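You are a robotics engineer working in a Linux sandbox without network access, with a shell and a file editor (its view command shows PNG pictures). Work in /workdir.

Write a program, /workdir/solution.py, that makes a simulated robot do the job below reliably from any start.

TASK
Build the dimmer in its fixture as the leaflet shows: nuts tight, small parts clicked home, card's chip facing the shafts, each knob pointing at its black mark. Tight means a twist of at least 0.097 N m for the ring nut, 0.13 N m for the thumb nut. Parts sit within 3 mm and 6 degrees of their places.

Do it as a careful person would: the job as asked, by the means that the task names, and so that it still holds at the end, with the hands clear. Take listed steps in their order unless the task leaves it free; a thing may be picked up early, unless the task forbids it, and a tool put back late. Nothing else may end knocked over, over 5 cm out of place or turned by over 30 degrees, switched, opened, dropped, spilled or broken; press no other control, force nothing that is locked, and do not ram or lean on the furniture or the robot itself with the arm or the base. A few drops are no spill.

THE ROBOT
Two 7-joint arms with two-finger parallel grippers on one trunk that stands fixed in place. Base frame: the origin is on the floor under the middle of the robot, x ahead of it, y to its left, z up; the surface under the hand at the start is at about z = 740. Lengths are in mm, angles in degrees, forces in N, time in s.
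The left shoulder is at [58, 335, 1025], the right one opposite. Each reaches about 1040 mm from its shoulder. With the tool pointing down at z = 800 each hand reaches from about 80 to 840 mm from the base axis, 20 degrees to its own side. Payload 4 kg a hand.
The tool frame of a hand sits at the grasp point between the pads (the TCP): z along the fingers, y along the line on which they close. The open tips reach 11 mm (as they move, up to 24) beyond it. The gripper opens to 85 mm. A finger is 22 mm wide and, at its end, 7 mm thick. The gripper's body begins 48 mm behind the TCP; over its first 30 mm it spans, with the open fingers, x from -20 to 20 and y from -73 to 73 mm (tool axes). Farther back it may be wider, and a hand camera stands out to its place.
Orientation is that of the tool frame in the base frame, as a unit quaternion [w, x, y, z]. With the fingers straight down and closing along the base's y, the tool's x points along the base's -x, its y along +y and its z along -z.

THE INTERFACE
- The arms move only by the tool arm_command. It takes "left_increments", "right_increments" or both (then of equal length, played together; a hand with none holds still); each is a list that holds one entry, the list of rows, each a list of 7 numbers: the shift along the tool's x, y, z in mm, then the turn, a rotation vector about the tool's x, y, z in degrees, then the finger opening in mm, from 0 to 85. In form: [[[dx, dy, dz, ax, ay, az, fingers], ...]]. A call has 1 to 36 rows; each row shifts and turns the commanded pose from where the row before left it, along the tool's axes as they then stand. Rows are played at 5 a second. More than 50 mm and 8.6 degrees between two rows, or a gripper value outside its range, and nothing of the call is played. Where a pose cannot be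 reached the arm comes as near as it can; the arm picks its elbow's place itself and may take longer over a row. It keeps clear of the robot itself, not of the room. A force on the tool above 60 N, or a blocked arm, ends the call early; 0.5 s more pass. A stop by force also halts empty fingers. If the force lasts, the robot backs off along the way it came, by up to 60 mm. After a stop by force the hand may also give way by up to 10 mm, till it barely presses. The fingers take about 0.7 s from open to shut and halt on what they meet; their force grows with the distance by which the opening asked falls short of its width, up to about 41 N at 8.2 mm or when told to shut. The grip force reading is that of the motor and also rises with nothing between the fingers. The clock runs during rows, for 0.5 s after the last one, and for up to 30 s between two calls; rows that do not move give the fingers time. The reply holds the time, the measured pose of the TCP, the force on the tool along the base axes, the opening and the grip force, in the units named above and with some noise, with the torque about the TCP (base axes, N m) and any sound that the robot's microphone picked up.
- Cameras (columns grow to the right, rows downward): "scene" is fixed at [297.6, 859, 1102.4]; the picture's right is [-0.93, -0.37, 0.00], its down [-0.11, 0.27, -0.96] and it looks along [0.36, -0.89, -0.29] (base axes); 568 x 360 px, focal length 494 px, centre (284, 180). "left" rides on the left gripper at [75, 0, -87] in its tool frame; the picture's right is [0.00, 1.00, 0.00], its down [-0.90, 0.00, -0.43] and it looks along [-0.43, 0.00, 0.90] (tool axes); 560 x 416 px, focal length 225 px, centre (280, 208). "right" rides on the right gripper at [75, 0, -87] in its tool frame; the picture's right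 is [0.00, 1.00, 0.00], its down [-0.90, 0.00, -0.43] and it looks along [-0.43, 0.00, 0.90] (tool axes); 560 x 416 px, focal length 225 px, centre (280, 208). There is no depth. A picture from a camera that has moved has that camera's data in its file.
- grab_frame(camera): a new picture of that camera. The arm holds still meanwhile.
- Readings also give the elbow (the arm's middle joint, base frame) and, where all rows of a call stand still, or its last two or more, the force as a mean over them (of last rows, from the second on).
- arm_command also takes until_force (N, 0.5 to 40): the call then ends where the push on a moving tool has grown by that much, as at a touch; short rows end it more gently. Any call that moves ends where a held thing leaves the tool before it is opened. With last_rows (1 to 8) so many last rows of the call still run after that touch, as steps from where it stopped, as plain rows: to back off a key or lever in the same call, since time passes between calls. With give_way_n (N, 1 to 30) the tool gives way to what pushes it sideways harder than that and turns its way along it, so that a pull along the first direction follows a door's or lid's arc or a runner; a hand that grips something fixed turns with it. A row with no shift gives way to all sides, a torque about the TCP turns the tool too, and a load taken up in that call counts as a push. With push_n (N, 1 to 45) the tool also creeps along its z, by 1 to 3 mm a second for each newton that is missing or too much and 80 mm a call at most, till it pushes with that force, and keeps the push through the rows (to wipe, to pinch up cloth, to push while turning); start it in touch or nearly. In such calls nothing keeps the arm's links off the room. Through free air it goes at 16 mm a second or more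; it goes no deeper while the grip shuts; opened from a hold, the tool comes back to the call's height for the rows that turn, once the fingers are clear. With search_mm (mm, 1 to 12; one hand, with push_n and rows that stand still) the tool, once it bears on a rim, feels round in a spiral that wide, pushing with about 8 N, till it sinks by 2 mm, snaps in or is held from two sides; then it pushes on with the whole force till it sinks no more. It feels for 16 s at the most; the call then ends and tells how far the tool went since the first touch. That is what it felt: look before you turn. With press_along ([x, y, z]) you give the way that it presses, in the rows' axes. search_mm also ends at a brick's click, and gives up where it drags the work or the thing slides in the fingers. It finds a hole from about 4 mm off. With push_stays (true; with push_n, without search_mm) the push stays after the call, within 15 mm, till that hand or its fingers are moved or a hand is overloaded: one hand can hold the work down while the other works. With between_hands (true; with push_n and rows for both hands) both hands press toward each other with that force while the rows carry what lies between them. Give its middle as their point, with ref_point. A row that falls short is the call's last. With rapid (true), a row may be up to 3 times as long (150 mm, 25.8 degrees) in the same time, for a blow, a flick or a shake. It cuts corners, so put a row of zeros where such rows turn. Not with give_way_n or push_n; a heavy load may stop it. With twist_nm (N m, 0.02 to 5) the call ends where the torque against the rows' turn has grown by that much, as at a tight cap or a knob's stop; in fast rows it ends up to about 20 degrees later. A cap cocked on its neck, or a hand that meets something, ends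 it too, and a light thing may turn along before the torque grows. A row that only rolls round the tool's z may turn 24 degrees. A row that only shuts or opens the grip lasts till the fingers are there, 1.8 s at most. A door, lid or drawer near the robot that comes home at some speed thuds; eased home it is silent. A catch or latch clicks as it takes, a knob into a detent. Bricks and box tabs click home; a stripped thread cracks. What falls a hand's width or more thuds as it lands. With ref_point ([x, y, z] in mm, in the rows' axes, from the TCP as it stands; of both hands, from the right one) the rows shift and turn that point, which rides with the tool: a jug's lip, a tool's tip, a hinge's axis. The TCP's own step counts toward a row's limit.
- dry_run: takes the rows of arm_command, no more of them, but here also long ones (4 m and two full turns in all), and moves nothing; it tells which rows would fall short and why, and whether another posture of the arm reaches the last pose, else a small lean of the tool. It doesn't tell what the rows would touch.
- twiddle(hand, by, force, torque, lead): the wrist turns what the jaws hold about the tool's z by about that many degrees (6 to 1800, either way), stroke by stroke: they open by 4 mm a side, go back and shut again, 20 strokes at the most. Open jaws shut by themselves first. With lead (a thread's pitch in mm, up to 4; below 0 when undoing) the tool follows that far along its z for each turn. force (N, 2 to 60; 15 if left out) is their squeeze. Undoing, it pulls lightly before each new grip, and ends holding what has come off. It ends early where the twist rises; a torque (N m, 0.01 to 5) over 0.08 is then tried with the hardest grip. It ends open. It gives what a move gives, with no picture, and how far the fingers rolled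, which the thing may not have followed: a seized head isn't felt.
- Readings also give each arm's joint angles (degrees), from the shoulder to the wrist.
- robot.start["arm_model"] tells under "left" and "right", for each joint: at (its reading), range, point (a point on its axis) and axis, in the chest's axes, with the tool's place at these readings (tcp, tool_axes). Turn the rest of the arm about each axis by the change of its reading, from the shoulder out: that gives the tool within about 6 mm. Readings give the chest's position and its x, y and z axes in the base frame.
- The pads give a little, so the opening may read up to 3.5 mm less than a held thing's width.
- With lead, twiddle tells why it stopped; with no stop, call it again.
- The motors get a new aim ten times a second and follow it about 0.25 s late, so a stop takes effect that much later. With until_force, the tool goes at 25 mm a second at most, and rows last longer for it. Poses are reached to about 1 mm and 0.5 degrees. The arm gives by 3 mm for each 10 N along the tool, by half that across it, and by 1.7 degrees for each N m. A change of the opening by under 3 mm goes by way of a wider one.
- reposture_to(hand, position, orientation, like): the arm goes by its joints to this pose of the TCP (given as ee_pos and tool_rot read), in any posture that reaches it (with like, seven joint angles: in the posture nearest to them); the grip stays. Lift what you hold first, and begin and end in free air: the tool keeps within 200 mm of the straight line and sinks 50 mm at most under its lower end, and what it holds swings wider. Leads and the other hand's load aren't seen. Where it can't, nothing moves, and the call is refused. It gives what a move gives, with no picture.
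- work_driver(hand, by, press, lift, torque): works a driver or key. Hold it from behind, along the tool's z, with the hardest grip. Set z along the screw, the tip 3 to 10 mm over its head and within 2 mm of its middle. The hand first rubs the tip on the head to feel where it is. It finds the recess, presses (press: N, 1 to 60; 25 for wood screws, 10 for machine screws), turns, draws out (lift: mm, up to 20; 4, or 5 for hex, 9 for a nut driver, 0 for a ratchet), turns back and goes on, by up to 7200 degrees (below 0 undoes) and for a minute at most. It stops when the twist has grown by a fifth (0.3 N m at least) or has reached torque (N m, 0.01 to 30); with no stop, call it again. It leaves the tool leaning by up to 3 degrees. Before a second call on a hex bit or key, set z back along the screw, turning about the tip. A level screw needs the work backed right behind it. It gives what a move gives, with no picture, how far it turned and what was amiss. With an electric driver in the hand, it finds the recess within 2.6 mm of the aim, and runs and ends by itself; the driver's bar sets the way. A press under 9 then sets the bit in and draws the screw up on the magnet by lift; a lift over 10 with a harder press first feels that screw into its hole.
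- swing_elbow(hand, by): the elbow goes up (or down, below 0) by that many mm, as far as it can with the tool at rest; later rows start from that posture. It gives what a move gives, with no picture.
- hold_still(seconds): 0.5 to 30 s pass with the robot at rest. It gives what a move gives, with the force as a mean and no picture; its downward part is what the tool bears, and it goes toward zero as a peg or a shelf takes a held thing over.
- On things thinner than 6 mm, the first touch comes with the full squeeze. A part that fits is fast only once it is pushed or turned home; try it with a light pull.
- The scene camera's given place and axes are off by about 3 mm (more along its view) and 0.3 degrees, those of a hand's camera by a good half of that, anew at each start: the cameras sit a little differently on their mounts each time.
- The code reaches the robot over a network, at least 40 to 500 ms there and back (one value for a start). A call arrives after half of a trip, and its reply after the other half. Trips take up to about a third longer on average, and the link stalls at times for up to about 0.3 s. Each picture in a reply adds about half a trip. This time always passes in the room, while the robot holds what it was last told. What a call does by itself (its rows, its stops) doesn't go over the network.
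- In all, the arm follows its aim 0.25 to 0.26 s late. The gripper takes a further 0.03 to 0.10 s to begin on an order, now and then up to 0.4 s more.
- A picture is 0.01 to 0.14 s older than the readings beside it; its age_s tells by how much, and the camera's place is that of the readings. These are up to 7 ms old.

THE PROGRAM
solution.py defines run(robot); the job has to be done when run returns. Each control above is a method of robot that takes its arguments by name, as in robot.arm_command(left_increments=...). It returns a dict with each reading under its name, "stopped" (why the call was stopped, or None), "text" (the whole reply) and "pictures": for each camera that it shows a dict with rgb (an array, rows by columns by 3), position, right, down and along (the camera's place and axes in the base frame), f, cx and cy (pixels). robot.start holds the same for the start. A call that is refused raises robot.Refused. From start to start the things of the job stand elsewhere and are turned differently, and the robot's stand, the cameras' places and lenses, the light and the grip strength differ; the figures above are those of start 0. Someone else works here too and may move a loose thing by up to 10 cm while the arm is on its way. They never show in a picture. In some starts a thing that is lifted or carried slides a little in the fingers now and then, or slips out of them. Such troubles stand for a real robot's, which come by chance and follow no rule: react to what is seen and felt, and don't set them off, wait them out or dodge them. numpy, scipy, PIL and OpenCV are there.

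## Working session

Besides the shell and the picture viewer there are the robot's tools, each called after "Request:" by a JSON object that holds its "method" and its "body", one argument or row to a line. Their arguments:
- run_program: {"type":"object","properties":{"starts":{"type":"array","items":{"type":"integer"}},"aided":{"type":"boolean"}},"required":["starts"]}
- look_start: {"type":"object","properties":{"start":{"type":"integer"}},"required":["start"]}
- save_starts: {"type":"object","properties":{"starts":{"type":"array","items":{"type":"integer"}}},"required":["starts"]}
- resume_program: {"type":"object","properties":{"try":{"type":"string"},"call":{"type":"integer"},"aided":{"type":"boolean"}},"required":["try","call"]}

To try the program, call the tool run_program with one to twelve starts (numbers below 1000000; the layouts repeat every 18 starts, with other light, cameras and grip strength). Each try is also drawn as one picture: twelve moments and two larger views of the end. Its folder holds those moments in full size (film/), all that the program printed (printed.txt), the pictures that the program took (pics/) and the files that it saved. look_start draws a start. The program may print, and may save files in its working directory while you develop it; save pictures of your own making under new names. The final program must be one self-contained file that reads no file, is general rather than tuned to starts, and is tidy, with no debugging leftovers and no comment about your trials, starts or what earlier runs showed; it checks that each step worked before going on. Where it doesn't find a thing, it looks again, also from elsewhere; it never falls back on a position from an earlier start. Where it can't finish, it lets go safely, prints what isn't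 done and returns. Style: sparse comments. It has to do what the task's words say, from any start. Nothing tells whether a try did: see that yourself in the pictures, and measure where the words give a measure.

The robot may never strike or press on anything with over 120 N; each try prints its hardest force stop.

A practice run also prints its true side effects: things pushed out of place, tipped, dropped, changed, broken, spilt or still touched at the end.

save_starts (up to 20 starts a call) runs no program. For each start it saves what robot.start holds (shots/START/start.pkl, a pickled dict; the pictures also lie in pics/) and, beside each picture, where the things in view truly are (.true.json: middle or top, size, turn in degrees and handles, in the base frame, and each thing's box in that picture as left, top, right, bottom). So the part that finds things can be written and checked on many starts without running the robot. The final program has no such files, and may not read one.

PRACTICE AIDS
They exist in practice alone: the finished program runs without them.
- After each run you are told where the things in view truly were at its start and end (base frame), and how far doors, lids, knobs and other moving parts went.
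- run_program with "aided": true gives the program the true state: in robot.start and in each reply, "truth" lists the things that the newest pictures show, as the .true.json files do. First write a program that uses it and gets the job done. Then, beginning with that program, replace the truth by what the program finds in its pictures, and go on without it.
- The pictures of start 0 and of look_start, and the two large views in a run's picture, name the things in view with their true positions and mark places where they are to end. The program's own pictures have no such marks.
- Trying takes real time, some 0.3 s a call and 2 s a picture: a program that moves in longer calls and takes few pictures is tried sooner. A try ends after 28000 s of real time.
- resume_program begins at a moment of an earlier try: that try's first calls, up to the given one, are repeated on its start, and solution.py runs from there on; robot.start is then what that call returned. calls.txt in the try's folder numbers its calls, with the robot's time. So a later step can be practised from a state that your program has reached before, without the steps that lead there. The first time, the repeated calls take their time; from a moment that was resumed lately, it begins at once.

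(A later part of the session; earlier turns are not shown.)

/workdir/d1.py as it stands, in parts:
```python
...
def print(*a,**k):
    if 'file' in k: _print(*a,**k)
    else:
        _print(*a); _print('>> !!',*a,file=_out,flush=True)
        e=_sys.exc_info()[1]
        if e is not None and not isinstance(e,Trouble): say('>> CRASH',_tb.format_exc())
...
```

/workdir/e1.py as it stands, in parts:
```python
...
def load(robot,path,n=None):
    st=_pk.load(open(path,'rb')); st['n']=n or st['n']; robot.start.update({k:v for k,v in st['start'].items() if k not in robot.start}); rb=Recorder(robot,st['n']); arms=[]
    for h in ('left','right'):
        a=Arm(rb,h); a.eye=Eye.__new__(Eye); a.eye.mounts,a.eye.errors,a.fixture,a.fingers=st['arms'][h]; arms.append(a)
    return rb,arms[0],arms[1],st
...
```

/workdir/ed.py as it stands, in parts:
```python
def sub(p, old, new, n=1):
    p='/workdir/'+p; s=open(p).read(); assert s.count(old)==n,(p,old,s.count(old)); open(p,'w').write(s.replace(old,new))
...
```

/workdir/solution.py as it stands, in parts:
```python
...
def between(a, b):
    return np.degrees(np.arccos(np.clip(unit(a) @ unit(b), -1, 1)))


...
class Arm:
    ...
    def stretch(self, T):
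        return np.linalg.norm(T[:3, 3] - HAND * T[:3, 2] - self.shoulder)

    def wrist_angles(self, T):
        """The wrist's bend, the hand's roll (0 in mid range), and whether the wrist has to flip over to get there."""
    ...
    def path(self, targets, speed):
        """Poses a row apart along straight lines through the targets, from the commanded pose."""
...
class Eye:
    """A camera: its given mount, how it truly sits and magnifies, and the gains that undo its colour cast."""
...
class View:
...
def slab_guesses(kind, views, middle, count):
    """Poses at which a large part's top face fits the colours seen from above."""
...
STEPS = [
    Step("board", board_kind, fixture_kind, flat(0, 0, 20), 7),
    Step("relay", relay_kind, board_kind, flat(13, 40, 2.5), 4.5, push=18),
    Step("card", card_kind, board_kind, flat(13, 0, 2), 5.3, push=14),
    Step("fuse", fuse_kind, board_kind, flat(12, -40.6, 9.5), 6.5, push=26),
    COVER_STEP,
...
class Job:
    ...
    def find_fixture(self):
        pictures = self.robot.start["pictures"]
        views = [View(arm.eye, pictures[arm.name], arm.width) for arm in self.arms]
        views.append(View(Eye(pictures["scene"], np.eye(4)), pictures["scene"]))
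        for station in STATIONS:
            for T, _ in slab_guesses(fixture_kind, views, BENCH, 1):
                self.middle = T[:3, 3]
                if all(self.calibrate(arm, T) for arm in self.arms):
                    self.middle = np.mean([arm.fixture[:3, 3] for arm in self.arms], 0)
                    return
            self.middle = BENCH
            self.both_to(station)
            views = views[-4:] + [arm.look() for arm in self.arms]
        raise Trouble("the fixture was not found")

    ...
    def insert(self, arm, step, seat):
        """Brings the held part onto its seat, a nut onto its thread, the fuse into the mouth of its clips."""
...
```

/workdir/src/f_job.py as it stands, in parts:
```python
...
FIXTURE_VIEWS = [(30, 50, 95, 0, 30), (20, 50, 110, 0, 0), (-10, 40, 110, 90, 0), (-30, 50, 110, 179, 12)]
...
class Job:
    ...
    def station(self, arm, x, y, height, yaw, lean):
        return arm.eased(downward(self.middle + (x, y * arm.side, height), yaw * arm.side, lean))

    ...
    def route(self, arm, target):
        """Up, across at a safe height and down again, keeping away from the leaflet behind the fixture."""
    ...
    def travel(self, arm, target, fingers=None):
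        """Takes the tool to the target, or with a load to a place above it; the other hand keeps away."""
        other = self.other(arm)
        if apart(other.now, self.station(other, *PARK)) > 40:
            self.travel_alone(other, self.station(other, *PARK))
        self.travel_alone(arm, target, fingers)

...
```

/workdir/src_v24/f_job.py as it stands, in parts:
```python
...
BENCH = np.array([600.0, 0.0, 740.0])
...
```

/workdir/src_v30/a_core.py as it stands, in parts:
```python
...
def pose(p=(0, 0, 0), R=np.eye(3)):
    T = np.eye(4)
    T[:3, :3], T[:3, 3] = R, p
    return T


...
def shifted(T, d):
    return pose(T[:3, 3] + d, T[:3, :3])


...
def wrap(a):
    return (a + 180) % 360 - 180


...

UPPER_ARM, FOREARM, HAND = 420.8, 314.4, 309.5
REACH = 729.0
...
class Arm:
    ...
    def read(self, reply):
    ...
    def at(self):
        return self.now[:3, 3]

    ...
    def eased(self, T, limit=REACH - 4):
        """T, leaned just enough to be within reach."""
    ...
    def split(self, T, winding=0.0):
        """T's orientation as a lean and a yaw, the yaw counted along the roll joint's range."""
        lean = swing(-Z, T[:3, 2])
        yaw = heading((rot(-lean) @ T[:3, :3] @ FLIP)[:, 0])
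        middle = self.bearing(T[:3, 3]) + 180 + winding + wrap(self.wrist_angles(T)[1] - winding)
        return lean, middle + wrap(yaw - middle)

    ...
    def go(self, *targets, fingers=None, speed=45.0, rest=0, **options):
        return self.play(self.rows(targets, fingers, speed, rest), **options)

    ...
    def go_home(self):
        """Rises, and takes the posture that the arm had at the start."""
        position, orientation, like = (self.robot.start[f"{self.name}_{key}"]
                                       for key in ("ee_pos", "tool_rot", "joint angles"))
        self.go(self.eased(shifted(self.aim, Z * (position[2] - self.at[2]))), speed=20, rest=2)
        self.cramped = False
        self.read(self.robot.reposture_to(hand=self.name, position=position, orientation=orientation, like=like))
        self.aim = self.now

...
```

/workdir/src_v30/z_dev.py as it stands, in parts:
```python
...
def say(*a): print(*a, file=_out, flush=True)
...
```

```bash
cd /workdir && cat build.py | head -30; sed -n 60,140p d1.py | cut -c1-200 | grep -n "skip\|def run\|STEPS\|stop" ; sed -n 790,830p src/f_job.py; ls shots | head -30 | tr '\n' ' '; cat > t102.py <<'EOF'
import pickle,sys,glob
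from solution import *
np.set_printoptions(suppress=True,precision=0,linewidth=200)
class R: pass
import json
for k in range(18):
    r=R(); r.start=pickle.load(open(f'shots/{k}/start.pkl','rb')); j=Job(r)
    pictures=r.start['pictures']
    views=[View(arm.eye,pictures[arm.name],arm.width) for arm in j.arms]+[View(Eye(pictures['scene'],np.eye(4)),pictures['scene'])]
    T=slab_guesses(fixture_kind,views,BENCH,1)[0][0]; j.middle=T[:3,3]
    pickle.dump(j.middle,open(f'/tmp/mid{k}.pkl','wb'))
    a=j.arms[0]; t=j.station(a,*FIXTURE_VIEWS[0]); P=a.path(j.route(a,t)+[t],32)
    W=[a.wrist_angles(p) for p in P]
    print(k,j.middle,a.at,'minbend %.0f'%min(w[0] for w in W),'flipped',sum(w[2] for w in W),len(P),'end',np.array(W[-1][:2]),flush=True)
    if k==8:
        for p,w in zip(P,W): print('   ',p[:3,3],'%.0f %.0f'%(a.stretch(p),between(p[:3,2],-Z)),np.array(w))
EOF
time timeout 200 python t102.py
```

```text
import glob,sys
# python build.py [dev files...]  -> solution.py ; without arguments the final program
src=''.join(open(f).read() for f in sorted(glob.glob('/workdir/src/[a-y]*.py')))
if len(sys.argv)>1: src+='\n'+open('/workdir/src/z_dev.py').read()+''.join('\n'+open(f).read() for f in sys.argv[1:])
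open('/workdir/solution.py','w').write(src); compile(src,'solution.py','exec')
74:def run(robot):
77:    if 'skip' in _mode: STEPS[:]=[s for s in STEPS if not any(w in s.name for w in _mode['skip'])]
        try:
            self.back_off()
            self.both_to(PARK)
        except Exception as trouble:
            print(f"withdrawing: {trouble}")
            for arm in self.arms:
                if arm.load:
                    self.abandon(arm)
                self.retreat(arm)


def run(robot):
    job, left = Job(robot), list(STEPS)
    try:
        job.persist("fixture", job.find_fixture)
        while left:
            job.persist(left[0].name, job.do, left[0])
            left.pop(0)
    except Trouble as trouble:
        print(f"{trouble}; not done:", ", ".join(step.name for step in left))
    job.withdraw()
0 1 10 11 12 13 14 15 16 17 2 200 201 202 203 204 205 206 207 208 209 210 211 212 213 214 215 216 217 218 Traceback (most recent call last):
  File "/workdir/t102.py", line 10, in <module>
    T=slab_guesses(fixture_kind,views,BENCH,1)[0][0]; j.middle=T[:3,3]
      ~~~~~~~~~~~~~~~~~~~~~~~~~~~~~~~~~~~~~~~~^^^
TypeError: 'generator' object is not subscriptable

real	0m0.479s
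user	0m0.559s
sys	0m0.051s
```

```bash
cd /workdir && sed -i 's/slab_guesses(fixture_kind,views,BENCH,1)\[0\]\[0\]/next(slab_guesses(fixture_kind,views,BENCH,1))[0]/' t102.py && time timeout 200 python t102.py; sed -n 130,150p d1.py | cut -c1-220; cat src/z_dev.py | head -50 | cut -c1-220
```

```text
0 [640. -12. 740.] [ 527.  242. 1016.] minbend 34 flipped 0 16 end [  34. -105.]
1 [640. -12. 740.] [ 432.  158. 1065.] minbend 34 flipped 0 18 end [  34. -105.]
2 [640. -60. 740.] [ 522.  152. 1026.] minbend 38 flipped 0 16 end [  38. -106.]
3 [744. -12. 740.] [ 489.  236. 1033.] minbend 40 flipped 0 20 end [  40. -128.]
4 [692.  -8. 740.] [ 505.  202. 1012.] minbend 36 flipped 0 17 end [  36. -117.]
5 [688. -12. 740.] [ 508.  193. 1049.] minbend 36 flipped 0 18 end [  36. -116.]
6 [692. -60. 740.] [ 425.  633. 1044.] minbend 37 flipped 0 54 end [  41. -117.]
7 [640.  40. 740.] [ 475.  264. 1067.] minbend 29 flipped 0 18 end [  29. -104.]
8 [640.  40. 740.] [ 479.  257. 1082.] minbend 29 flipped 0 18 end [  29. -104.]
    [ 479.  257. 1082.] 561 0 [  84. -161.    0.]
    [ 479.  257. 1082.] 561 0 [  84. -161.    0.]
    [ 479.  257. 1082.] 561 0 [  84. -161.    0.]
    [ 494.  244. 1063.] 553 2 [  78. -159.    0.]
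    [ 508.  231. 1044.] 544 5 [  73. -157.    0.]
    [ 523.  218. 1025.] 537 7 [  68. -155.    0.]
    [ 538.  205. 1006.] 530 9 [  63. -152.    0.]
    [552. 193. 987.] 524 12 [  58. -149.    0.]
    [567. 180. 968.] 519 14 [  53. -146.    0.]
    [582. 167. 949.] 515 16 [  48. -142.    0.]
    [596. 154. 930.] 512 18 [  44. -138.    0.]
    [611. 141. 911.] 511 21 [  40. -132.    0.]
    [626. 128. 892.] 511 23 [  37. -127.    0.]
    [641. 116. 873.] 513 25 [  34. -120.    0.]
    [655. 103. 854.] 516 28 [  31. -112.    0.]
    [670.  90. 839.] 521 30 [  30. -105.    0.]
    [670.  90. 839.] 521 30 [  30. -105.    0.]
    [670.  90. 835.] 520 30 [  29. -104.    0.]
9 [592. -12. 740.] [ 430.  162. 1076.] minbend 32 flipped 0 17 end [ 32. -94.]
10 [644. -60. 740.] [ 442.  126. 1051.] minbend 38 flipped 0 18 end [  38. -107.]
11 [692.  40. 740.] [ 489.  236. 1051.] minbend 32 flipped 0 18 end [  32. -117.]
12 [592.  40. 740.] [ 471.  271. 1081.] minbend 28 flipped 0 18 end [ 28. -92.]
13 [540.  36. 740.] [ 487.  241. 1035.] minbend 29 flipped 0 15 end [ 29. -79.]
14 [640.  44. 740.] [ 466.  279. 1068.] minbend 29 flipped 0 18 end [  29. -104.]
15 [ 592. -108.  740.] [ 516.  169. 1030.] minbend 41 flipped 0 17 end [ 41. -98.]
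16 [592. -60. 740.] [515. 174. 993.] minbend 36 flipped 0 15 end [ 36. -96.]
17 [640.  40. 740.] [ 498.  216. 1059.] minbend 29 flipped 0 17 end [  29. -104.]
        e=_sys.exc_info()[1]
        if e is not None and not isinstance(e,Trouble): say('>> CRASH',_tb.format_exc())
_run=run
def run(robot):
    global _rng
    n=int(np.argmin(np.linalg.norm(np.array(_STARTS)-robot.start['left_ee_pos'],axis=1))); _mode.update(MODES.get(n,{})); _rng=np.random.default_rng(n+_mode.get('seed',0)); say('>> layout',n,_mode)
    if 'skip' in _mode: STEPS[:]=[s for s in STEPS if not any(w in s.name for w in _mode['skip'])]
    if 'loose' in _mode: Job.screw_down=lambda j,s:None
    if 'misaim' in _mode:
        def wrong(r,b,dt,j,a,t,g):
            if t.kind.shape is KNOB: a.load.pose=a.load.pose@flat(0,0,0,-_mode['misaim'].pop())
        _wrap(Job,'take',wrong)
    if 'drop' in _mode or 'invert' in _mode or 'fall' in _mode or 'slip' in _mode:
        def persist(j,name,action,*args):
            for attempt in range(6):
                j.wary=attempt>0
                try:
                    if attempt: j.back_off()
                    return action(*args)
                except (Trouble,j.robot.Refused) as trouble: say('>> !!',name,trouble)
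                except Exception: say('>> CRASH',_tb.format_exc())
import pickle as _pk, os as _os, time as _tm
np.set_printoptions(precision=2, suppress=True, linewidth=200)
_out = open('out.txt', 'w')
def say(*a): print(*a, file=_out, flush=True)
def six(T): return np.concatenate([T[:3, 3], rotvec(T)])
class Recorder:
    def __init__(s, robot, n=0):
        s.robot, s.start, s.Refused, s.n, s.pics = robot, robot.start, robot.Refused, n, 0
        s.file = open('calls.pkl', 'wb'); _pk.dump(('start', {}, robot.start), s.file); s.file.flush(); s.truth = {}
    def __getattr__(s, name):
        def call(**kw):
            try: r = getattr(s.robot, name)(**kw)
            except s.Refused as e:
                say('   REFUSED', name, e); _pk.dump((name, kw, str(e)), s.file); raise
            s.n += 1
            keep = dict(r)
            if r.get('pictures'): keep['pictures'] = {c: {**p, 'rgb': cv2.imencode('.png', p['rgb'][..., ::-1])[1]} for c, p in r['pictures'].items()}
            _pk.dump((name, kw, keep), s.file); s.file.flush()
            opt = ' '.join(f'{k[0]}{len(v[0])}' if k.endswith('increments') else f'{k}={v}' for k, v in kw.items() if k not in ('position', 'orientation'))
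            line = f'   #{s.n} {name[:3]} {opt}'
            if name == 'grab_frame': line += f' pic{s.pics}'; s.pics += 1
            hands = [h for h in ('left', 'right') if h + '_increments' in kw or kw.get('hand') == h]
            if 't' in r:
                line += f" t={r['t']}"
                for h in hands if len(hands) == 1 else []: line += f" {r[h+'_ee_pos']} F{r[h+'_force']} w{r[h+'_width']} g{r[h+'_grasp_force']}"
            if r.get('stopped'): line += ' STOP ' + str(r['stopped'])
            extra = [l for l in r.get('text', '').split('\n') if l.strip() and not l.startswith(('left_', 'right_', 't:', 'chest', 'left ', 'right ')) and l != r.get('stopped') and l not in str(r.get('stopped'))]
            if name != 'grab_frame' and extra: line += ' | ' + ' | '.join(extra)
            say(line.replace('the force on the tool changed by as much as was asked', 'force').replace("; the commanded pose now lies on the row's line, as far along as the tool got", ' [line]').replace('; the commanded 
            return r
        return call
real	0m5.664s
user	0m5.610s
sys	0m0.080s
```

Request:
{"method": "save_starts", "body": {
  "starts": [1034]
}}

```text
shots/1034: start.pkl, pics/000_scene.true.json, pics/000_right.true.json, pics/000_left.true.json
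```

```bash
cd /workdir && python - <<'EOF'
import pickle
for k in (8,1034):
    s=pickle.load(open(f'shots/{k}/start.pkl','rb')); print(k,s['left_joint angles'],s['left_elbow'],s['left_ee_pos'],s['right_joint angles'],s['chest position'])
print(s['arm_model']['left']['range'])
EOF
cat > m40.py <<'EOF'
def run(robot):
    j=Job(robot); pictures=robot.start['pictures']
    views=[View(arm.eye,pictures[arm.name],arm.width) for arm in j.arms]+[View(Eye(pictures['scene'],np.eye(4)),pictures['scene'])]
    T=next(slab_guesses(fixture_kind,views,BENCH,1))[0]; j.middle=T[:3,3]; a=j.arms[0]; say(j.middle,a.joints)
    for name,V in (('orig',FIXTURE_VIEWS),('rev',FIXTURE_VIEWS[::-1]),('swap',[FIXTURE_VIEWS[i] for i in (1,0,2,3)]),('less',[(30,50,95,0,18)]+FIXTURE_VIEWS[1:])):
        say(name)
        for st in V:
            t=j.station(a,*st)
            try: j.travel(a,t); e=''
            except Trouble as x: e=str(x)+' '+' | '.join(l for l in a.reply['text'].split('\n') if 'reach' in l)
            say('  ',st,a.joints,a.reply['left_elbow'],np.array(a.wrist_angles(t)),a.cramped,e)
            if e: break
        a.go_home()
EOF
python build.py m40.py
```

```text
8 [-22.3, 21.7, -47.8, 80.2, 16.0, 85.0, 155.2] [196.3, 395.4, 1417.2] [478.9, 256.8, 1081.9] [0.7, 21.0, -38.1, 85.5, 13.0, 78.0, 140.4] [0.2, 0.1, 1024.8]
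1034 [137.4, -45.7, 81.6, 89.2, 45.5, 96.5, 127.2] [288.1, 522.5, 1324.2] [470.8, 271.3, 1054.0] [4.9, 17.9, -30.8, 79.7, 9.1, 84.8, 144.7] [-0.1, -0.1, 1024.8]
[[-175.0, 175.0], [-126.0, 126.0], [-175.0, 175.0], [2.0, 145.0], [-175.0, 175.0], [-117.0, 117.0], [-175.0, 175.0]]
```

Request:
{"method": "run_program", "body": {
  "starts": [1034,1016],
  "aided": true
}}

```text
start 1034: the program ran to its end; ended at 64 s after 19 calls; force stops 0; side effects: none; picture: runs/047_start1034/film.png
truly, at the start (base frame, mm): dimmer board middle [822.0, 297.0, 764.0], turned -100.0 degrees; dimmer cover middle [797.0, 49.0, 755.0], turned -86.0 degrees; blue relay middle [488.0, 36.0, 749.0], turned 67.0 degrees; red driver card middle [664.0, -185.0, 753.0], turned -90.0 degrees; ceramic fuse middle [664.0, -275.0, 755.0], turned -90.0 degrees; ring nut middle [505.0, 317.0, 744.0], turned -129.0 degrees; red knob middle [723.0, 274.0, 749.0], turned 113.0 degrees; red lamp lens middle [545.0, -107.0, 749.0], turned -14.0 degrees; ring nut middle [653.0, 254.0, 744.0], turned -101.0 degrees; yellow knob middle [677.0, 384.0, 749.0], turned -26.0 degrees; yellow lamp lens middle [563.0, 2.0, 749.0], turned 30.0 degrees; ring nut middle [580.0, 255.0, 744.0], turned -78.0 degrees; green knob middle [724.0, 155.0, 749.0], turned -167.0 degrees; green lamp lens middle [498.0, -61.0, 749.0], turned 91.0 degrees; ring nut middle [492.0, 124.0, 744.0], turned -142.0 degrees; blue knob middle [743.0, 363.0, 749.0], turned -131.0 degrees
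truly, at the end (base frame, mm): dimmer board middle [822.0, 297.0, 764.0], turned -100.0 degrees; dimmer cover middle [797.0, 49.0, 755.0], turned -86.0 degrees; blue relay middle [488.0, 36.0, 749.0], turned 67.0 degrees; red driver card middle [664.0, -185.0, 753.0], turned -90.0 degrees; ceramic fuse middle [664.0, -275.0, 755.0], turned -90.0 degrees; ring nut middle [505.0, 317.0, 744.0], turned -129.0 degrees; red knob middle [723.0, 274.0, 749.0], turned 113.0 degrees; red lamp lens middle [545.0, -107.0, 749.0], turned -14.0 degrees; ring nut middle [653.0, 254.0, 744.0], turned -101.0 degrees; yellow knob middle [677.0, 384.0, 749.0], turned -26.0 degrees; yellow lamp lens middle [563.0, 2.0, 749.0], turned 30.0 degrees; ring nut middle [580.0, 255.0, 744.0], turned -78.0 degrees; green knob middle [724.0, 155.0, 749.0], turned -167.0 degrees; green lamp lens middle [498.0, -61.0, 749.0], turned 91.0 degrees; ring nut middle [492.0, 124.0, 744.0], turned -142.0 degrees; blue knob middle [743.0, 363.0, 749.0], turned -131.0 degrees

start 1016: the program ran to its end; ended at 139 s after 28 calls; force stops 0; side effects: none; picture: runs/047_start1016/film.png
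truly, at the start (base frame, mm): dimmer board middle [822.0, 297.0, 764.0], turned -100.0 degrees; dimmer cover middle [797.0, 49.0, 755.0], turned -86.0 degrees; blue relay middle [488.0, 36.0, 749.0], turned 67.0 degrees; red driver card middle [664.0, -185.0, 753.0], turned -90.0 degrees; ceramic fuse middle [665.0, -275.0, 755.0], turned -90.0 degrees; ring nut middle [504.0, 317.0, 744.0], turned -129.0 degrees; red knob middle [723.0, 275.0, 749.0], turned 113.0 degrees; red lamp lens middle [545.0, -106.0, 749.0], turned -14.0 degrees; ring nut middle [653.0, 254.0, 744.0], turned -101.0 degrees; yellow knob middle [677.0, 385.0, 749.0], turned -26.0 degrees; yellow lamp lens middle [563.0, 2.0, 749.0], turned 30.0 degrees; ring nut middle [580.0, 256.0, 744.0], turned -78.0 degrees; green knob middle [724.0, 155.0, 749.0], turned -167.0 degrees; green lamp lens middle [498.0, -61.0, 749.0], turned 92.0 degrees; ring nut middle [491.0, 124.0, 744.0], turned -142.0 degrees; blue knob middle [743.0, 363.0, 749.0], turned -131.0 degrees
truly, at the end (base frame, mm): dimmer board middle [822.0, 297.0, 764.0], turned -100.0 degrees; dimmer cover middle [797.0, 49.0, 755.0], turned -86.0 degrees; blue relay middle [488.0, 36.0, 749.0], turned 67.0 degrees; red driver card middle [664.0, -185.0, 753.0], turned -90.0 degrees; ceramic fuse middle [665.0, -275.0, 755.0], turned -90.0 degrees; ring nut middle [504.0, 317.0, 744.0], turned -129.0 degrees; red knob middle [723.0, 275.0, 749.0], turned 113.0 degrees; red lamp lens middle [545.0, -106.0, 749.0], turned -14.0 degrees; ring nut middle [653.0, 254.0, 744.0], turned -101.0 degrees; yellow knob middle [677.0, 385.0, 749.0], turned -26.0 degrees; yellow lamp lens middle [563.0, 2.0, 749.0], turned 30.0 degrees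; ring nut middle [580.0, 256.0, 744.0], turned -78.0 degrees; green knob middle [724.0, 155.0, 749.0], turned -167.0 degrees; green lamp lens middle [498.0, -61.0, 749.0], turned 92.0 degrees; ring nut middle [491.0, 124.0, 744.0], turned -142.0 degrees; blue knob middle [743.0, 363.0, 749.0], turned -131.0 degrees
```

```bash
cd /workdir && python build.py; cat runs/046_start1034/out.txt runs/046_start1016/out.txt | cut -c1-400
```

```text
cat: runs/046_start1034/out.txt: No such file or directory
cat: runs/046_start1016/out.txt: No such file or directory
```

```bash
cd /workdir && cat runs/047_start1034/out.txt | cut -c1-420; head -6 runs/047_start1016/out.txt | cut -c1-200; python - <<'EOF'
import pickle,glob,numpy as np
np.set_printoptions(suppress=True,precision=0,linewidth=200)
J={'left':[],'right':[]}
for f in glob.glob('shots/*/start.pkl'):
    s=pickle.load(open(f,'rb'))
    for h in J:
        q=s[h+'_joint angles']; J[h].append(q)
        if q[1]<5 or abs(q[0])>70 or q[5]<20 or q[6]<90 or abs(q[2])>90: print(f.split('/')[1],h,q,s[h+'_ee_pos'],s[h+'_elbow'])
for h in J: print(h,len(J[h]),np.percentile(J[h],[0,10,50,90,100],axis=0))
EOF
grep -n "cramped\|go_home\|joints" src/*.py
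```

```text
[644.  40. 740.] [137.4, -45.7, 81.6, 89.2, 45.5, 96.5, 127.2]
orig
   (30, 50, 95, 0, 30) [171.2, -64.2, 112.8, 91.8, 95.0, 63.1, 93.9] [433.7, 373.7, 1215.6] [  29.54 -105.5     0.  ] False 
   (20, 50, 110, 0, 0) [175.4, -75.8, 94.7, 60.5, 79.1, 90.4, 124.3] [465.1, 353.0, 1131.6] [  72.6  -152.14    0.  ] True 
   (-10, 40, 110, 90, 0) [175.5, -78.8, 88.0, 60.7, 83.6, 95.6, 89.1] [473.4, 350.6, 1111.6] [ 68.41 -59.2    0.  ] True the left hand did not get to its place: None left hand out of reach, approached as far as the arm can: row 6 (row 6: joint 1 at its end (1 is at the shoulder); short by 4.0 mm and 3.0 degrees)
rev
   (-30, 50, 110, 179, 12) [175.3, -55.4, 123.6, 82.8, 59.1, 62.2, -62.6] [402.8, 340.9, 1268.9] [47.03 41.92  0.  ] False 
   (-10, 40, 110, 90, 0) [175.2, -74.5, 96.4, 63.2, 73.5, 90.9, 28.1] [464.6, 353.6, 1143.0] [ 68.41 -59.2    0.  ] True 
   (20, 50, 110, 0, 0) [175.3, -74.5, 96.6, 61.6, 73.4, 91.2, 43.9] [461.9, 349.0, 1141.2] [  72.6  -152.14    0.  ] True the left hand did not get to its place: None left hand out of reach, approached as far as the arm can: row 4 (row 4: joint 1 at its end (1 is at the shoulder); short by 2.0 mm and 8.0 degrees)
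swap
   (20, 50, 110, 0, 0) [175.4, -74.5, 95.2, 57.7, 74.0, 93.8, 127.0] [464.7, 350.0, 1140.7] [  72.6  -152.14    0.  ] True the left hand did not get to its place: None left hand out of reach, approached as far as the arm can: row 14 (row 14: joint 1 at its end (1 is at the shoulder); short by 19.0 mm and 0.0 degrees)
less
   (30, 50, 95, 0, 18) [172.3, -68.1, 108.5, 77.9, 80.9, 70.9, 111.3] [447.4, 364.1, 1187.9] [  42.69 -135.16    0.  ] False 
   (20, 50, 110, 0, 0) [175.4, -76.9, 92.6, 60.1, 80.9, 91.7, 124.5] [468.5, 351.2, 1128.5] [  72.6  -152.14    0.  ] True 
   (-10, 40, 110, 90, 0) [175.3, -78.7, 88.2, 61.7, 83.2, 95.4, 80.3] [471.2, 353.5, 1114.8] [ 68.41 -59.2    0.  ] True the left hand did not get to its place: None left hand out of reach, approached as far as the arm can: row 8 (row 8: joint 1 at its end (1 is at the shoulder); short by 5.0 mm and 7.0 degrees)
[640.  40. 740.] [28.7, 28.8, 48.1, 89.2, -22.1, 72.0, -157.2]
orig
   (30, 50, 95, 0, 30) [13.8, 47.1, -23.3, 90.1, 64.2, 33.0, 101.7] [359.0, 262.4, 1312.2] [  29.41 -104.48    0.  ] False 
   (20, 50, 110, 0, 0) [7.2, 62.2, -42.3, 51.6, 37.6, 77.3, 140.2] [427.0, 291.7, 1222.8] [  71.9  -151.83    0.  ] False 
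   (-10, 40, 110, 90, 0) [13.6, 55.1, -23.9, 59.3, 20.9, 69.6, 54.6] [396.1, 255.2, 1267.2] [ 67.81 -58.89   0.  ] False 
   (-30, 50, 110, 179, 12) [27.1, 42.4, 1.5, 83.1, 6.2, 43.6, -29.2] [316.6, 204.1, 1333.5] [46.65 42.4   0.  ] False 
212 left [-48.5, 38.8, -91.5, 91.7, 38.8, 89.6, 136.3] [446.6, 310.2, 1049.4] [221.1, 530.4, 1356.4]
213 right [25.3, 41.9, 65.2, 74.9, -37.5, 85.6, -143.8] [577.9, -396.8, 996.5] [320.8, -216.1, 1334.4]
296 left [133.7, -47.1, 80.6, 94.4, 46.4, 93.8, 126.6] [460.9, 287.8, 1031.9] [278.5, 542.0, 1316.7]
6 left [-26.7, 23.5, 20.3, 78.1, -8.1, 79.9, -133.1] [425.1, 632.6, 1044.0] [211.1, 410.4, 1412.2]
249 right [37.8, 31.0, 61.8, 87.5, -27.6, 78.1, -153.7] [518.3, -332.0, 1005.5] [241.1, -199.0, 1383.0]
1034 left [137.4, -45.7, 81.6, 89.2, 45.5, 96.5, 127.2] [470.8, 271.3, 1054.0] [288.1, 522.5, 1324.2]
285 right [39.5, 37.7, 75.0, 91.2, -36.9, 79.9, -140.7] [511.4, -363.0, 985.9] [268.7, -173.9, 1352.6]
241 left [138.2, -45.9, 83.4, 90.4, 45.7, 94.4, 126.9] [473.9, 266.8, 1041.7] [290.2, 520.7, 1321.3]
left 119 [[ -48.  -47.  -92.   74.   -8.   70. -133.]
 [ -31.   15.  -61.   78.    8.   73.  140.]
 [  -8.   25.  -38.   84.   16.   79.  149.]
 [   4.   32.  -25.   90.   26.   85.  157.]
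 [ 138.   43.   83.   94.   46.   96.  163.]]
right 119 [[ -46.   16.  -87.   69.  -38.   72. -154.]
 [ -33.   19.  -68.   77.   12.   77.  139.]
 [ -14.   30.  -50.   82.   23.   81.  142.]
 [   6.   34.  -32.   88.   30.   86.  144.]
 [  40.   42.   75.   92.   38.   90.  152.]]
src/a_core.py:114:        joints = np.array(robot.start["arm_model"][name]["point"], float)
src/a_core.py:115:        self.shoulder = chest + [joints[0, 0], joints[0, 1], joints[1, 2]]
src/a_core.py:118:        self.aim, self.cramped = self.now, False
src/a_core.py:124:        self.joints = reply[self.name + "_joint angles"]
src/a_core.py:182:        lean1, yaw1 = self.split(self.aim, -self.side * self.joints[6])
src/a_core.py:211:        self.cramped |= f"{self.name} hand out of reach" in reply["text"] and far + turn > 6 or self.joints[5] < -30
src/a_core.py:245:    def go_home(self):
src/a_core.py:250:        self.cramped = False
src/f_job.py:771:            if arm.cramped:
src/f_job.py:772:                arm.go_home()
```

```bash
cd /workdir && cat > m40.py <<'EOF'
def run(robot):
    j=Job(robot); a=j.arms[0]; q=np.array(a.joints); say(a.joints)
    nominal=[-10.,28.,-40.,84.,20.,80.,146.]
    def canon():
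        q=np.array(a.joints,float); q[:3]=wrap(q[0]+180),-q[1],wrap(q[2]+180); return [float(v) for v in q]
    def here(like): return robot.reposture_to(hand='left',position=a.reply['left_ee_pos'],orientation=a.reply['left_tool_rot'],like=like)
    def A(): return here(canon())
    def B(): return here(nominal)
    def C():
        a.go(pose(a.shoulder+(330,0,80),a.aim[:3,:3]),speed=25,rest=2); say('   near',a.joints,a.at); return here(nominal)
    def D():
        a.go(pose(a.shoulder+(330,0,80),a.aim[:3,:3]),speed=25,rest=2); a.read(robot.swing_elbow(hand='left',by=150)); say('   swung',a.joints,a.at); return here(nominal)
    order={137:(A,B,C,D),133:(B,C,D),138:(C,D)}[int(q[0])]
    for f in order:
        try:
            a.read(f()); a.aim=a.now; say(f.__name__,'ok',a.joints,a.at,a.reply['t'],a.reply['stopped'],a.reply['text'][:200].replace('\n','|'))
            if a.joints[1]>0: break
        except robot.Refused as e: say(f.__name__,'refused',e)
EOF
python build.py m40.py
```

```text
(no output)
```

Request:
{"method": "run_program", "body": {
  "starts": [1034,296,241],
  "aided": true
}}

```text
start 1034: the program ran to its end; ended at 9 s after 1 calls; force stops 0; side effects: none; picture: runs/048_start1034/film.png
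truly, at the start (base frame, mm): dimmer board middle [822.0, 297.0, 764.0], turned -100.0 degrees; dimmer cover middle [797.0, 49.0, 755.0], turned -86.0 degrees; blue relay middle [488.0, 36.0, 749.0], turned 67.0 degrees; red driver card middle [664.0, -185.0, 753.0], turned -90.0 degrees; ceramic fuse middle [664.0, -275.0, 755.0], turned -90.0 degrees; ring nut middle [505.0, 317.0, 744.0], turned -129.0 degrees; red knob middle [723.0, 274.0, 749.0], turned 113.0 degrees; red lamp lens middle [545.0, -107.0, 749.0], turned -14.0 degrees; ring nut middle [653.0, 254.0, 744.0], turned -101.0 degrees; yellow knob middle [677.0, 384.0, 749.0], turned -26.0 degrees; yellow lamp lens middle [563.0, 2.0, 749.0], turned 30.0 degrees; ring nut middle [580.0, 255.0, 744.0], turned -78.0 degrees; green knob middle [724.0, 155.0, 749.0], turned -167.0 degrees; green lamp lens middle [498.0, -61.0, 749.0], turned 91.0 degrees; ring nut middle [492.0, 124.0, 744.0], turned -142.0 degrees; blue knob middle [743.0, 363.0, 749.0], turned -131.0 degrees
truly, at the end (base frame, mm): dimmer board middle [822.0, 297.0, 764.0], turned -100.0 degrees; dimmer cover middle [797.0, 49.0, 755.0], turned -86.0 degrees; blue relay middle [488.0, 36.0, 749.0], turned 67.0 degrees; red driver card middle [664.0, -185.0, 753.0], turned -90.0 degrees; ceramic fuse middle [664.0, -275.0, 755.0], turned -90.0 degrees; ring nut middle [505.0, 317.0, 744.0], turned -129.0 degrees; red knob middle [723.0, 274.0, 749.0], turned 113.0 degrees; red lamp lens middle [545.0, -107.0, 749.0], turned -14.0 degrees; ring nut middle [653.0, 254.0, 744.0], turned -101.0 degrees; yellow knob middle [677.0, 384.0, 749.0], turned -26.0 degrees; yellow lamp lens middle [563.0, 2.0, 749.0], turned 30.0 degrees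; ring nut middle [580.0, 255.0, 744.0], turned -78.0 degrees; green knob middle [724.0, 155.0, 749.0], turned -167.0 degrees; green lamp lens middle [498.0, -61.0, 749.0], turned 91.0 degrees; ring nut middle [492.0, 124.0, 744.0], turned -142.0 degrees; blue knob middle [743.0, 363.0, 749.0], turned -131.0 degrees

start 296: the program ran to its end; ended at 8 s after 1 calls; force stops 0; side effects: none; picture: runs/048_start296/film.png
truly, at the start (base frame, mm): dimmer board middle [822.0, 297.0, 764.0], turned -100.0 degrees; dimmer cover middle [797.0, 49.0, 755.0], turned -86.0 degrees; blue relay middle [488.0, 36.0, 749.0], turned 67.0 degrees; red driver card middle [664.0, -185.0, 753.0], turned -90.0 degrees; ceramic fuse middle [665.0, -275.0, 755.0], turned -90.0 degrees; ring nut middle [504.0, 317.0, 744.0], turned -129.0 degrees; red knob middle [723.0, 275.0, 749.0], turned 113.0 degrees; red lamp lens middle [545.0, -106.0, 749.0], turned -14.0 degrees; ring nut middle [653.0, 254.0, 744.0], turned -101.0 degrees; yellow knob middle [677.0, 385.0, 749.0], turned -26.0 degrees; yellow lamp lens middle [563.0, 2.0, 749.0], turned 30.0 degrees; ring nut middle [580.0, 256.0, 744.0], turned -78.0 degrees; green knob middle [724.0, 155.0, 749.0], turned -167.0 degrees; green lamp lens middle [498.0, -61.0, 749.0], turned 92.0 degrees; ring nut middle [491.0, 124.0, 744.0], turned -142.0 degrees; blue knob middle [743.0, 363.0, 749.0], turned -131.0 degrees
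truly, at the end (base frame, mm): dimmer board middle [822.0, 297.0, 764.0], turned -100.0 degrees; dimmer cover middle [797.0, 49.0, 755.0], turned -86.0 degrees; blue relay middle [488.0, 36.0, 749.0], turned 67.0 degrees; red driver card middle [664.0, -185.0, 753.0], turned -90.0 degrees; ceramic fuse middle [665.0, -275.0, 755.0], turned -90.0 degrees; ring nut middle [504.0, 317.0, 744.0], turned -129.0 degrees; red knob middle [723.0, 275.0, 749.0], turned 113.0 degrees; red lamp lens middle [545.0, -106.0, 749.0], turned -14.0 degrees; ring nut middle [653.0, 254.0, 744.0], turned -101.0 degrees; yellow knob middle [677.0, 385.0, 749.0], turned -26.0 degrees; yellow lamp lens middle [563.0, 2.0, 749.0], turned 30.0 degrees; ring nut middle [580.0, 256.0, 744.0], turned -78.0 degrees; green knob middle [724.0, 155.0, 749.0], turned -167.0 degrees; green lamp lens middle [498.0, -61.0, 749.0], turned 92.0 degrees; ring nut middle [491.0, 124.0, 744.0], turned -142.0 degrees; blue knob middle [743.0, 363.0, 749.0], turned -131.0 degrees

start 241: the program ran to its end; ended at 11 s after 2 calls; force stops 0; side effects: none; picture: runs/048_start241/film.png
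truly, at the start (base frame, mm): dimmer board middle [811.0, 154.0, 764.0], turned -46.0 degrees; dimmer cover middle [772.0, -162.0, 755.0], turned -89.0 degrees; blue relay middle [553.0, -69.0, 749.0], turned 37.0 degrees; red driver card middle [664.0, -185.0, 753.0], turned -90.0 degrees; ceramic fuse middle [664.0, -275.0, 755.0], turned -90.0 degrees; ring nut middle [608.0, 364.0, 744.0], turned 42.0 degrees; red knob middle [676.0, 282.0, 749.0], turned -54.0 degrees; red lamp lens middle [530.0, -252.0, 749.0], turned -13.0 degrees; ring nut middle [474.0, 223.0, 744.0], turned -116.0 degrees; yellow knob middle [751.0, 361.0, 749.0], turned 32.0 degrees; ring nut middle [592.0, 300.0, 744.0], turned -56.0 degrees; green knob middle [675.0, 219.0, 749.0], turned -70.0 degrees; green lamp lens middle [492.0, -186.0, 749.0], turned -179.0 degrees; ring nut middle [575.0, 228.0, 744.0], turned 119.0 degrees; blue knob middle [779.0, 290.0, 749.0], turned -128.0 degrees; blue lamp lens middle [556.0, -202.0, 749.0], turned -134.0 degrees
truly, at the end (base frame, mm): dimmer board middle [811.0, 154.0, 764.0], turned -46.0 degrees; dimmer cover middle [772.0, -162.0, 755.0], turned -89.0 degrees; blue relay middle [553.0, -69.0, 749.0], turned 37.0 degrees; red driver card middle [664.0, -185.0, 753.0], turned -90.0 degrees; ceramic fuse middle [664.0, -275.0, 755.0], turned -90.0 degrees; ring nut middle [608.0, 364.0, 744.0], turned 42.0 degrees; red knob middle [676.0, 282.0, 749.0], turned -54.0 degrees; red lamp lens middle [530.0, -252.0, 749.0], turned -13.0 degrees; ring nut middle [474.0, 223.0, 744.0], turned -116.0 degrees; yellow knob middle [751.0, 361.0, 749.0], turned 32.0 degrees; ring nut middle [592.0, 300.0, 744.0], turned -56.0 degrees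; green knob middle [675.0, 219.0, 749.0], turned -70.0 degrees; green lamp lens middle [492.0, -186.0, 749.0], turned -179.0 degrees; ring nut middle [575.0, 228.0, 744.0], turned 119.0 degrees; blue knob middle [779.0, 290.0, 749.0], turned -128.0 degrees; blue lamp lens middle [556.0, -202.0, 749.0], turned -134.0 degrees
```

```bash
cd /workdir && python build.py; for d in $(ls -td runs/* | head -3); do echo $d; cut -c1-420 $d/out.txt; done
```

```text
runs/048_start241
[138.2, -45.9, 83.4, 90.4, 45.7, 94.4, 126.9]
   near [117.7, -41.2, 65.7, 94.7, 37.9, 101.9, 130.5] [ 390.6  330.5 1104.7]
C ok [-45.9, 5.2, -49.7, 92.2, 4.1, 84.3, 176.0] [ 390.7  330.7 1104.8] 10.5 None t: 10.5|left_ee_pos: [390.7, 330.7, 1104.8]|left_tool_rot: [0.002, 0.001, 1.0, 0.001]|left_force: [0.3, -0.7, -0.7]|left_wrist_torque: [0.02, 0.0, -0.02]|left_width: 85.4|left_grasp_force: 0.1|left_jo
runs/048_start1034
[137.4, -45.7, 81.6, 89.2, 45.5, 96.5, 127.2]
A ok [-38.0, 44.9, -94.2, 86.1, 45.2, 95.9, 128.0] [ 470.7  271.4 1053.8] 9.1 None t: 9.1|left_ee_pos: [470.7, 271.4, 1053.8]|left_tool_rot: [0.0, 0.001, 1.0, 0.002]|left_force: [-0.2, 0.4, 0.0]|left_wrist_torque: [-0.01, -0.02, 0.04]|left_width: 85.1|left_grasp_force: 0.1|left_join
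runs/048_start296
[133.7, -47.1, 80.6, 94.4, 46.4, 93.8, 126.6]
B ok [-26.0, 19.0, -43.2, 91.8, 13.4, 74.4, 161.0] [ 461.3  287.9 1031.9] 7.9 None t: 7.9|left_ee_pos: [461.3, 287.9, 1031.9]|left_tool_rot: [0.001, 0.002, 1.0, -0.001]|left_force: [0.2, 0.9, -0.2]|left_wrist_torque: [0.02, 0.01, 0.01]|left_width: 85.4|left_grasp_force: 0.0|left_joi
```

```bash
cd /workdir && sed -n 1,32p src/a_core.py && cat > /tmp/e.py <<'EOF'
from ed import *
sub(A,'''        self.aim, self.cramped = self.now, False
''','''        self.aim, self.cramped = self.now, min(self.joints[1], self.joints[5]) < 0 or abs(self.joints[0]) > 90
        self.posture = ELBOW_UP if self.cramped else self.joints
''')
sub(A,'''        """Rises, and takes the posture that the arm had at the start."""
        position, orientation, like = (self.robot.start[f"{self.name}_{key}"]
                                       for key in ("ee_pos", "tool_rot", "joint angles"))
        self.go(self.eased(shifted(self.aim, Z * (position[2] - self.at[2]))), speed=20, rest=2)
        self.cramped = False
        self.read(self.robot.reposture_to(hand=self.name, position=position, orientation=orientation, like=like))
''','''        """Rises, and goes to where the hand began, in a posture that keeps the joints away from their ends."""
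        position, turn = self.robot.start[self.name + "_ee_pos"], self.robot.start[self.name + "_tool_rot"]
        self.go(self.eased(shifted(self.aim, Z * (position[2] - self.at[2]))), speed=20, rest=2)
        self.cramped = False
        self.read(self.robot.reposture_to(hand=self.name, position=position, orientation=turn, like=self.posture))
''')
sub(F,'''        views.append(View(Eye(pictures["scene"], np.eye(4)), pictures["scene"]))
''','''        views.append(View(Eye(pictures["scene"], np.eye(4)), pictures["scene"]))
        for arm in self.arms:
            if arm.cramped:
                arm.go_home()
''')
s=open(A).read().split('\n'); i=next(i for i,l in enumerate(s) if l.startswith('UPPER_ARM') or ', FOREARM' in l or l.startswith('FOREARM'))
s.insert(i+1,'ELBOW_UP = [-10.0, 28.0, -40.0, 84.0, 20.0, 80.0, 146.0]')
open(A,'w').write('\n'.join(s))
EOF
PYTHONPATH=. python /tmp/e.py && python build.py && diff solution_v30.py solution.py; python lint.py | tail -2; cat > m41.py <<'EOF'
_run=run
def run(robot):
    STEPS[:]=STEPS[:1]
    say(robot.start['left_joint angles'],robot.start['right_joint angles'])
    _run(robot)
    r=robot.hold_still(seconds=0.5); say(r['left_joint angles'],r['right_joint angles'])
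EOF
python build.py m41.py
```

```text
"""Builds the four-channel dimmer in its fixture. Lengths in mm, angles in degrees, forces in N."""
import dataclasses
import functools
import itertools

import cv2
import numpy as np
from scipy.spatial.transform import Rotation

X, Y, Z = np.eye(3)
FLIP = np.diag([-1.0, 1.0, -1.0])


class Trouble(Exception):
    """A step did not work."""


# ---------------------------------------------------------------- geometry

def rot(v):
    return cv2.Rodrigues(np.radians(np.asarray(v, float)))[0]


def rotvec(R):
    return Rotation.from_matrix(R[:3, :3]).as_rotvec(degrees=True)


def pose(p=(0, 0, 0), R=np.eye(3)):
    T = np.eye(4)
    T[:3, :3], T[:3, 3] = R, p
    return T

100a101
> ELBOW_UP = [-10.0, 28.0, -40.0, 84.0, 20.0, 80.0, 146.0]
118c119,120
<         self.aim, self.cramped = self.now, False
---
>         self.aim, self.cramped = self.now, min(self.joints[1], self.joints[5]) < 0 or abs(self.joints[0]) > 90
>         self.posture = ELBOW_UP if self.cramped else self.joints
246,248c248,249
<         """Rises, and takes the posture that the arm had at the start."""
<         position, orientation, like = (self.robot.start[f"{self.name}_{key}"]
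<                                        for key in ("ee_pos", "tool_rot", "joint angles"))
---
>         """Rises, and goes to where the hand began, in a posture that keeps the joints away from their ends."""
>         position, turn = self.robot.start[self.name + "_ee_pos"], self.robot.start[self.name + "_tool_rot"]
251c252
<         self.read(self.robot.reposture_to(hand=self.name, position=position, orientation=orientation, like=like))
---
>         self.read(self.robot.reposture_to(hand=self.name, position=position, orientation=turn, like=self.posture))
1499a1501,1503
>         for arm in self.arms:
>             if arm.cramped:
>                 arm.go_home()
unused globals {'DOME', 'MARK', 'run'}
attrs on own objects not defined set()
```

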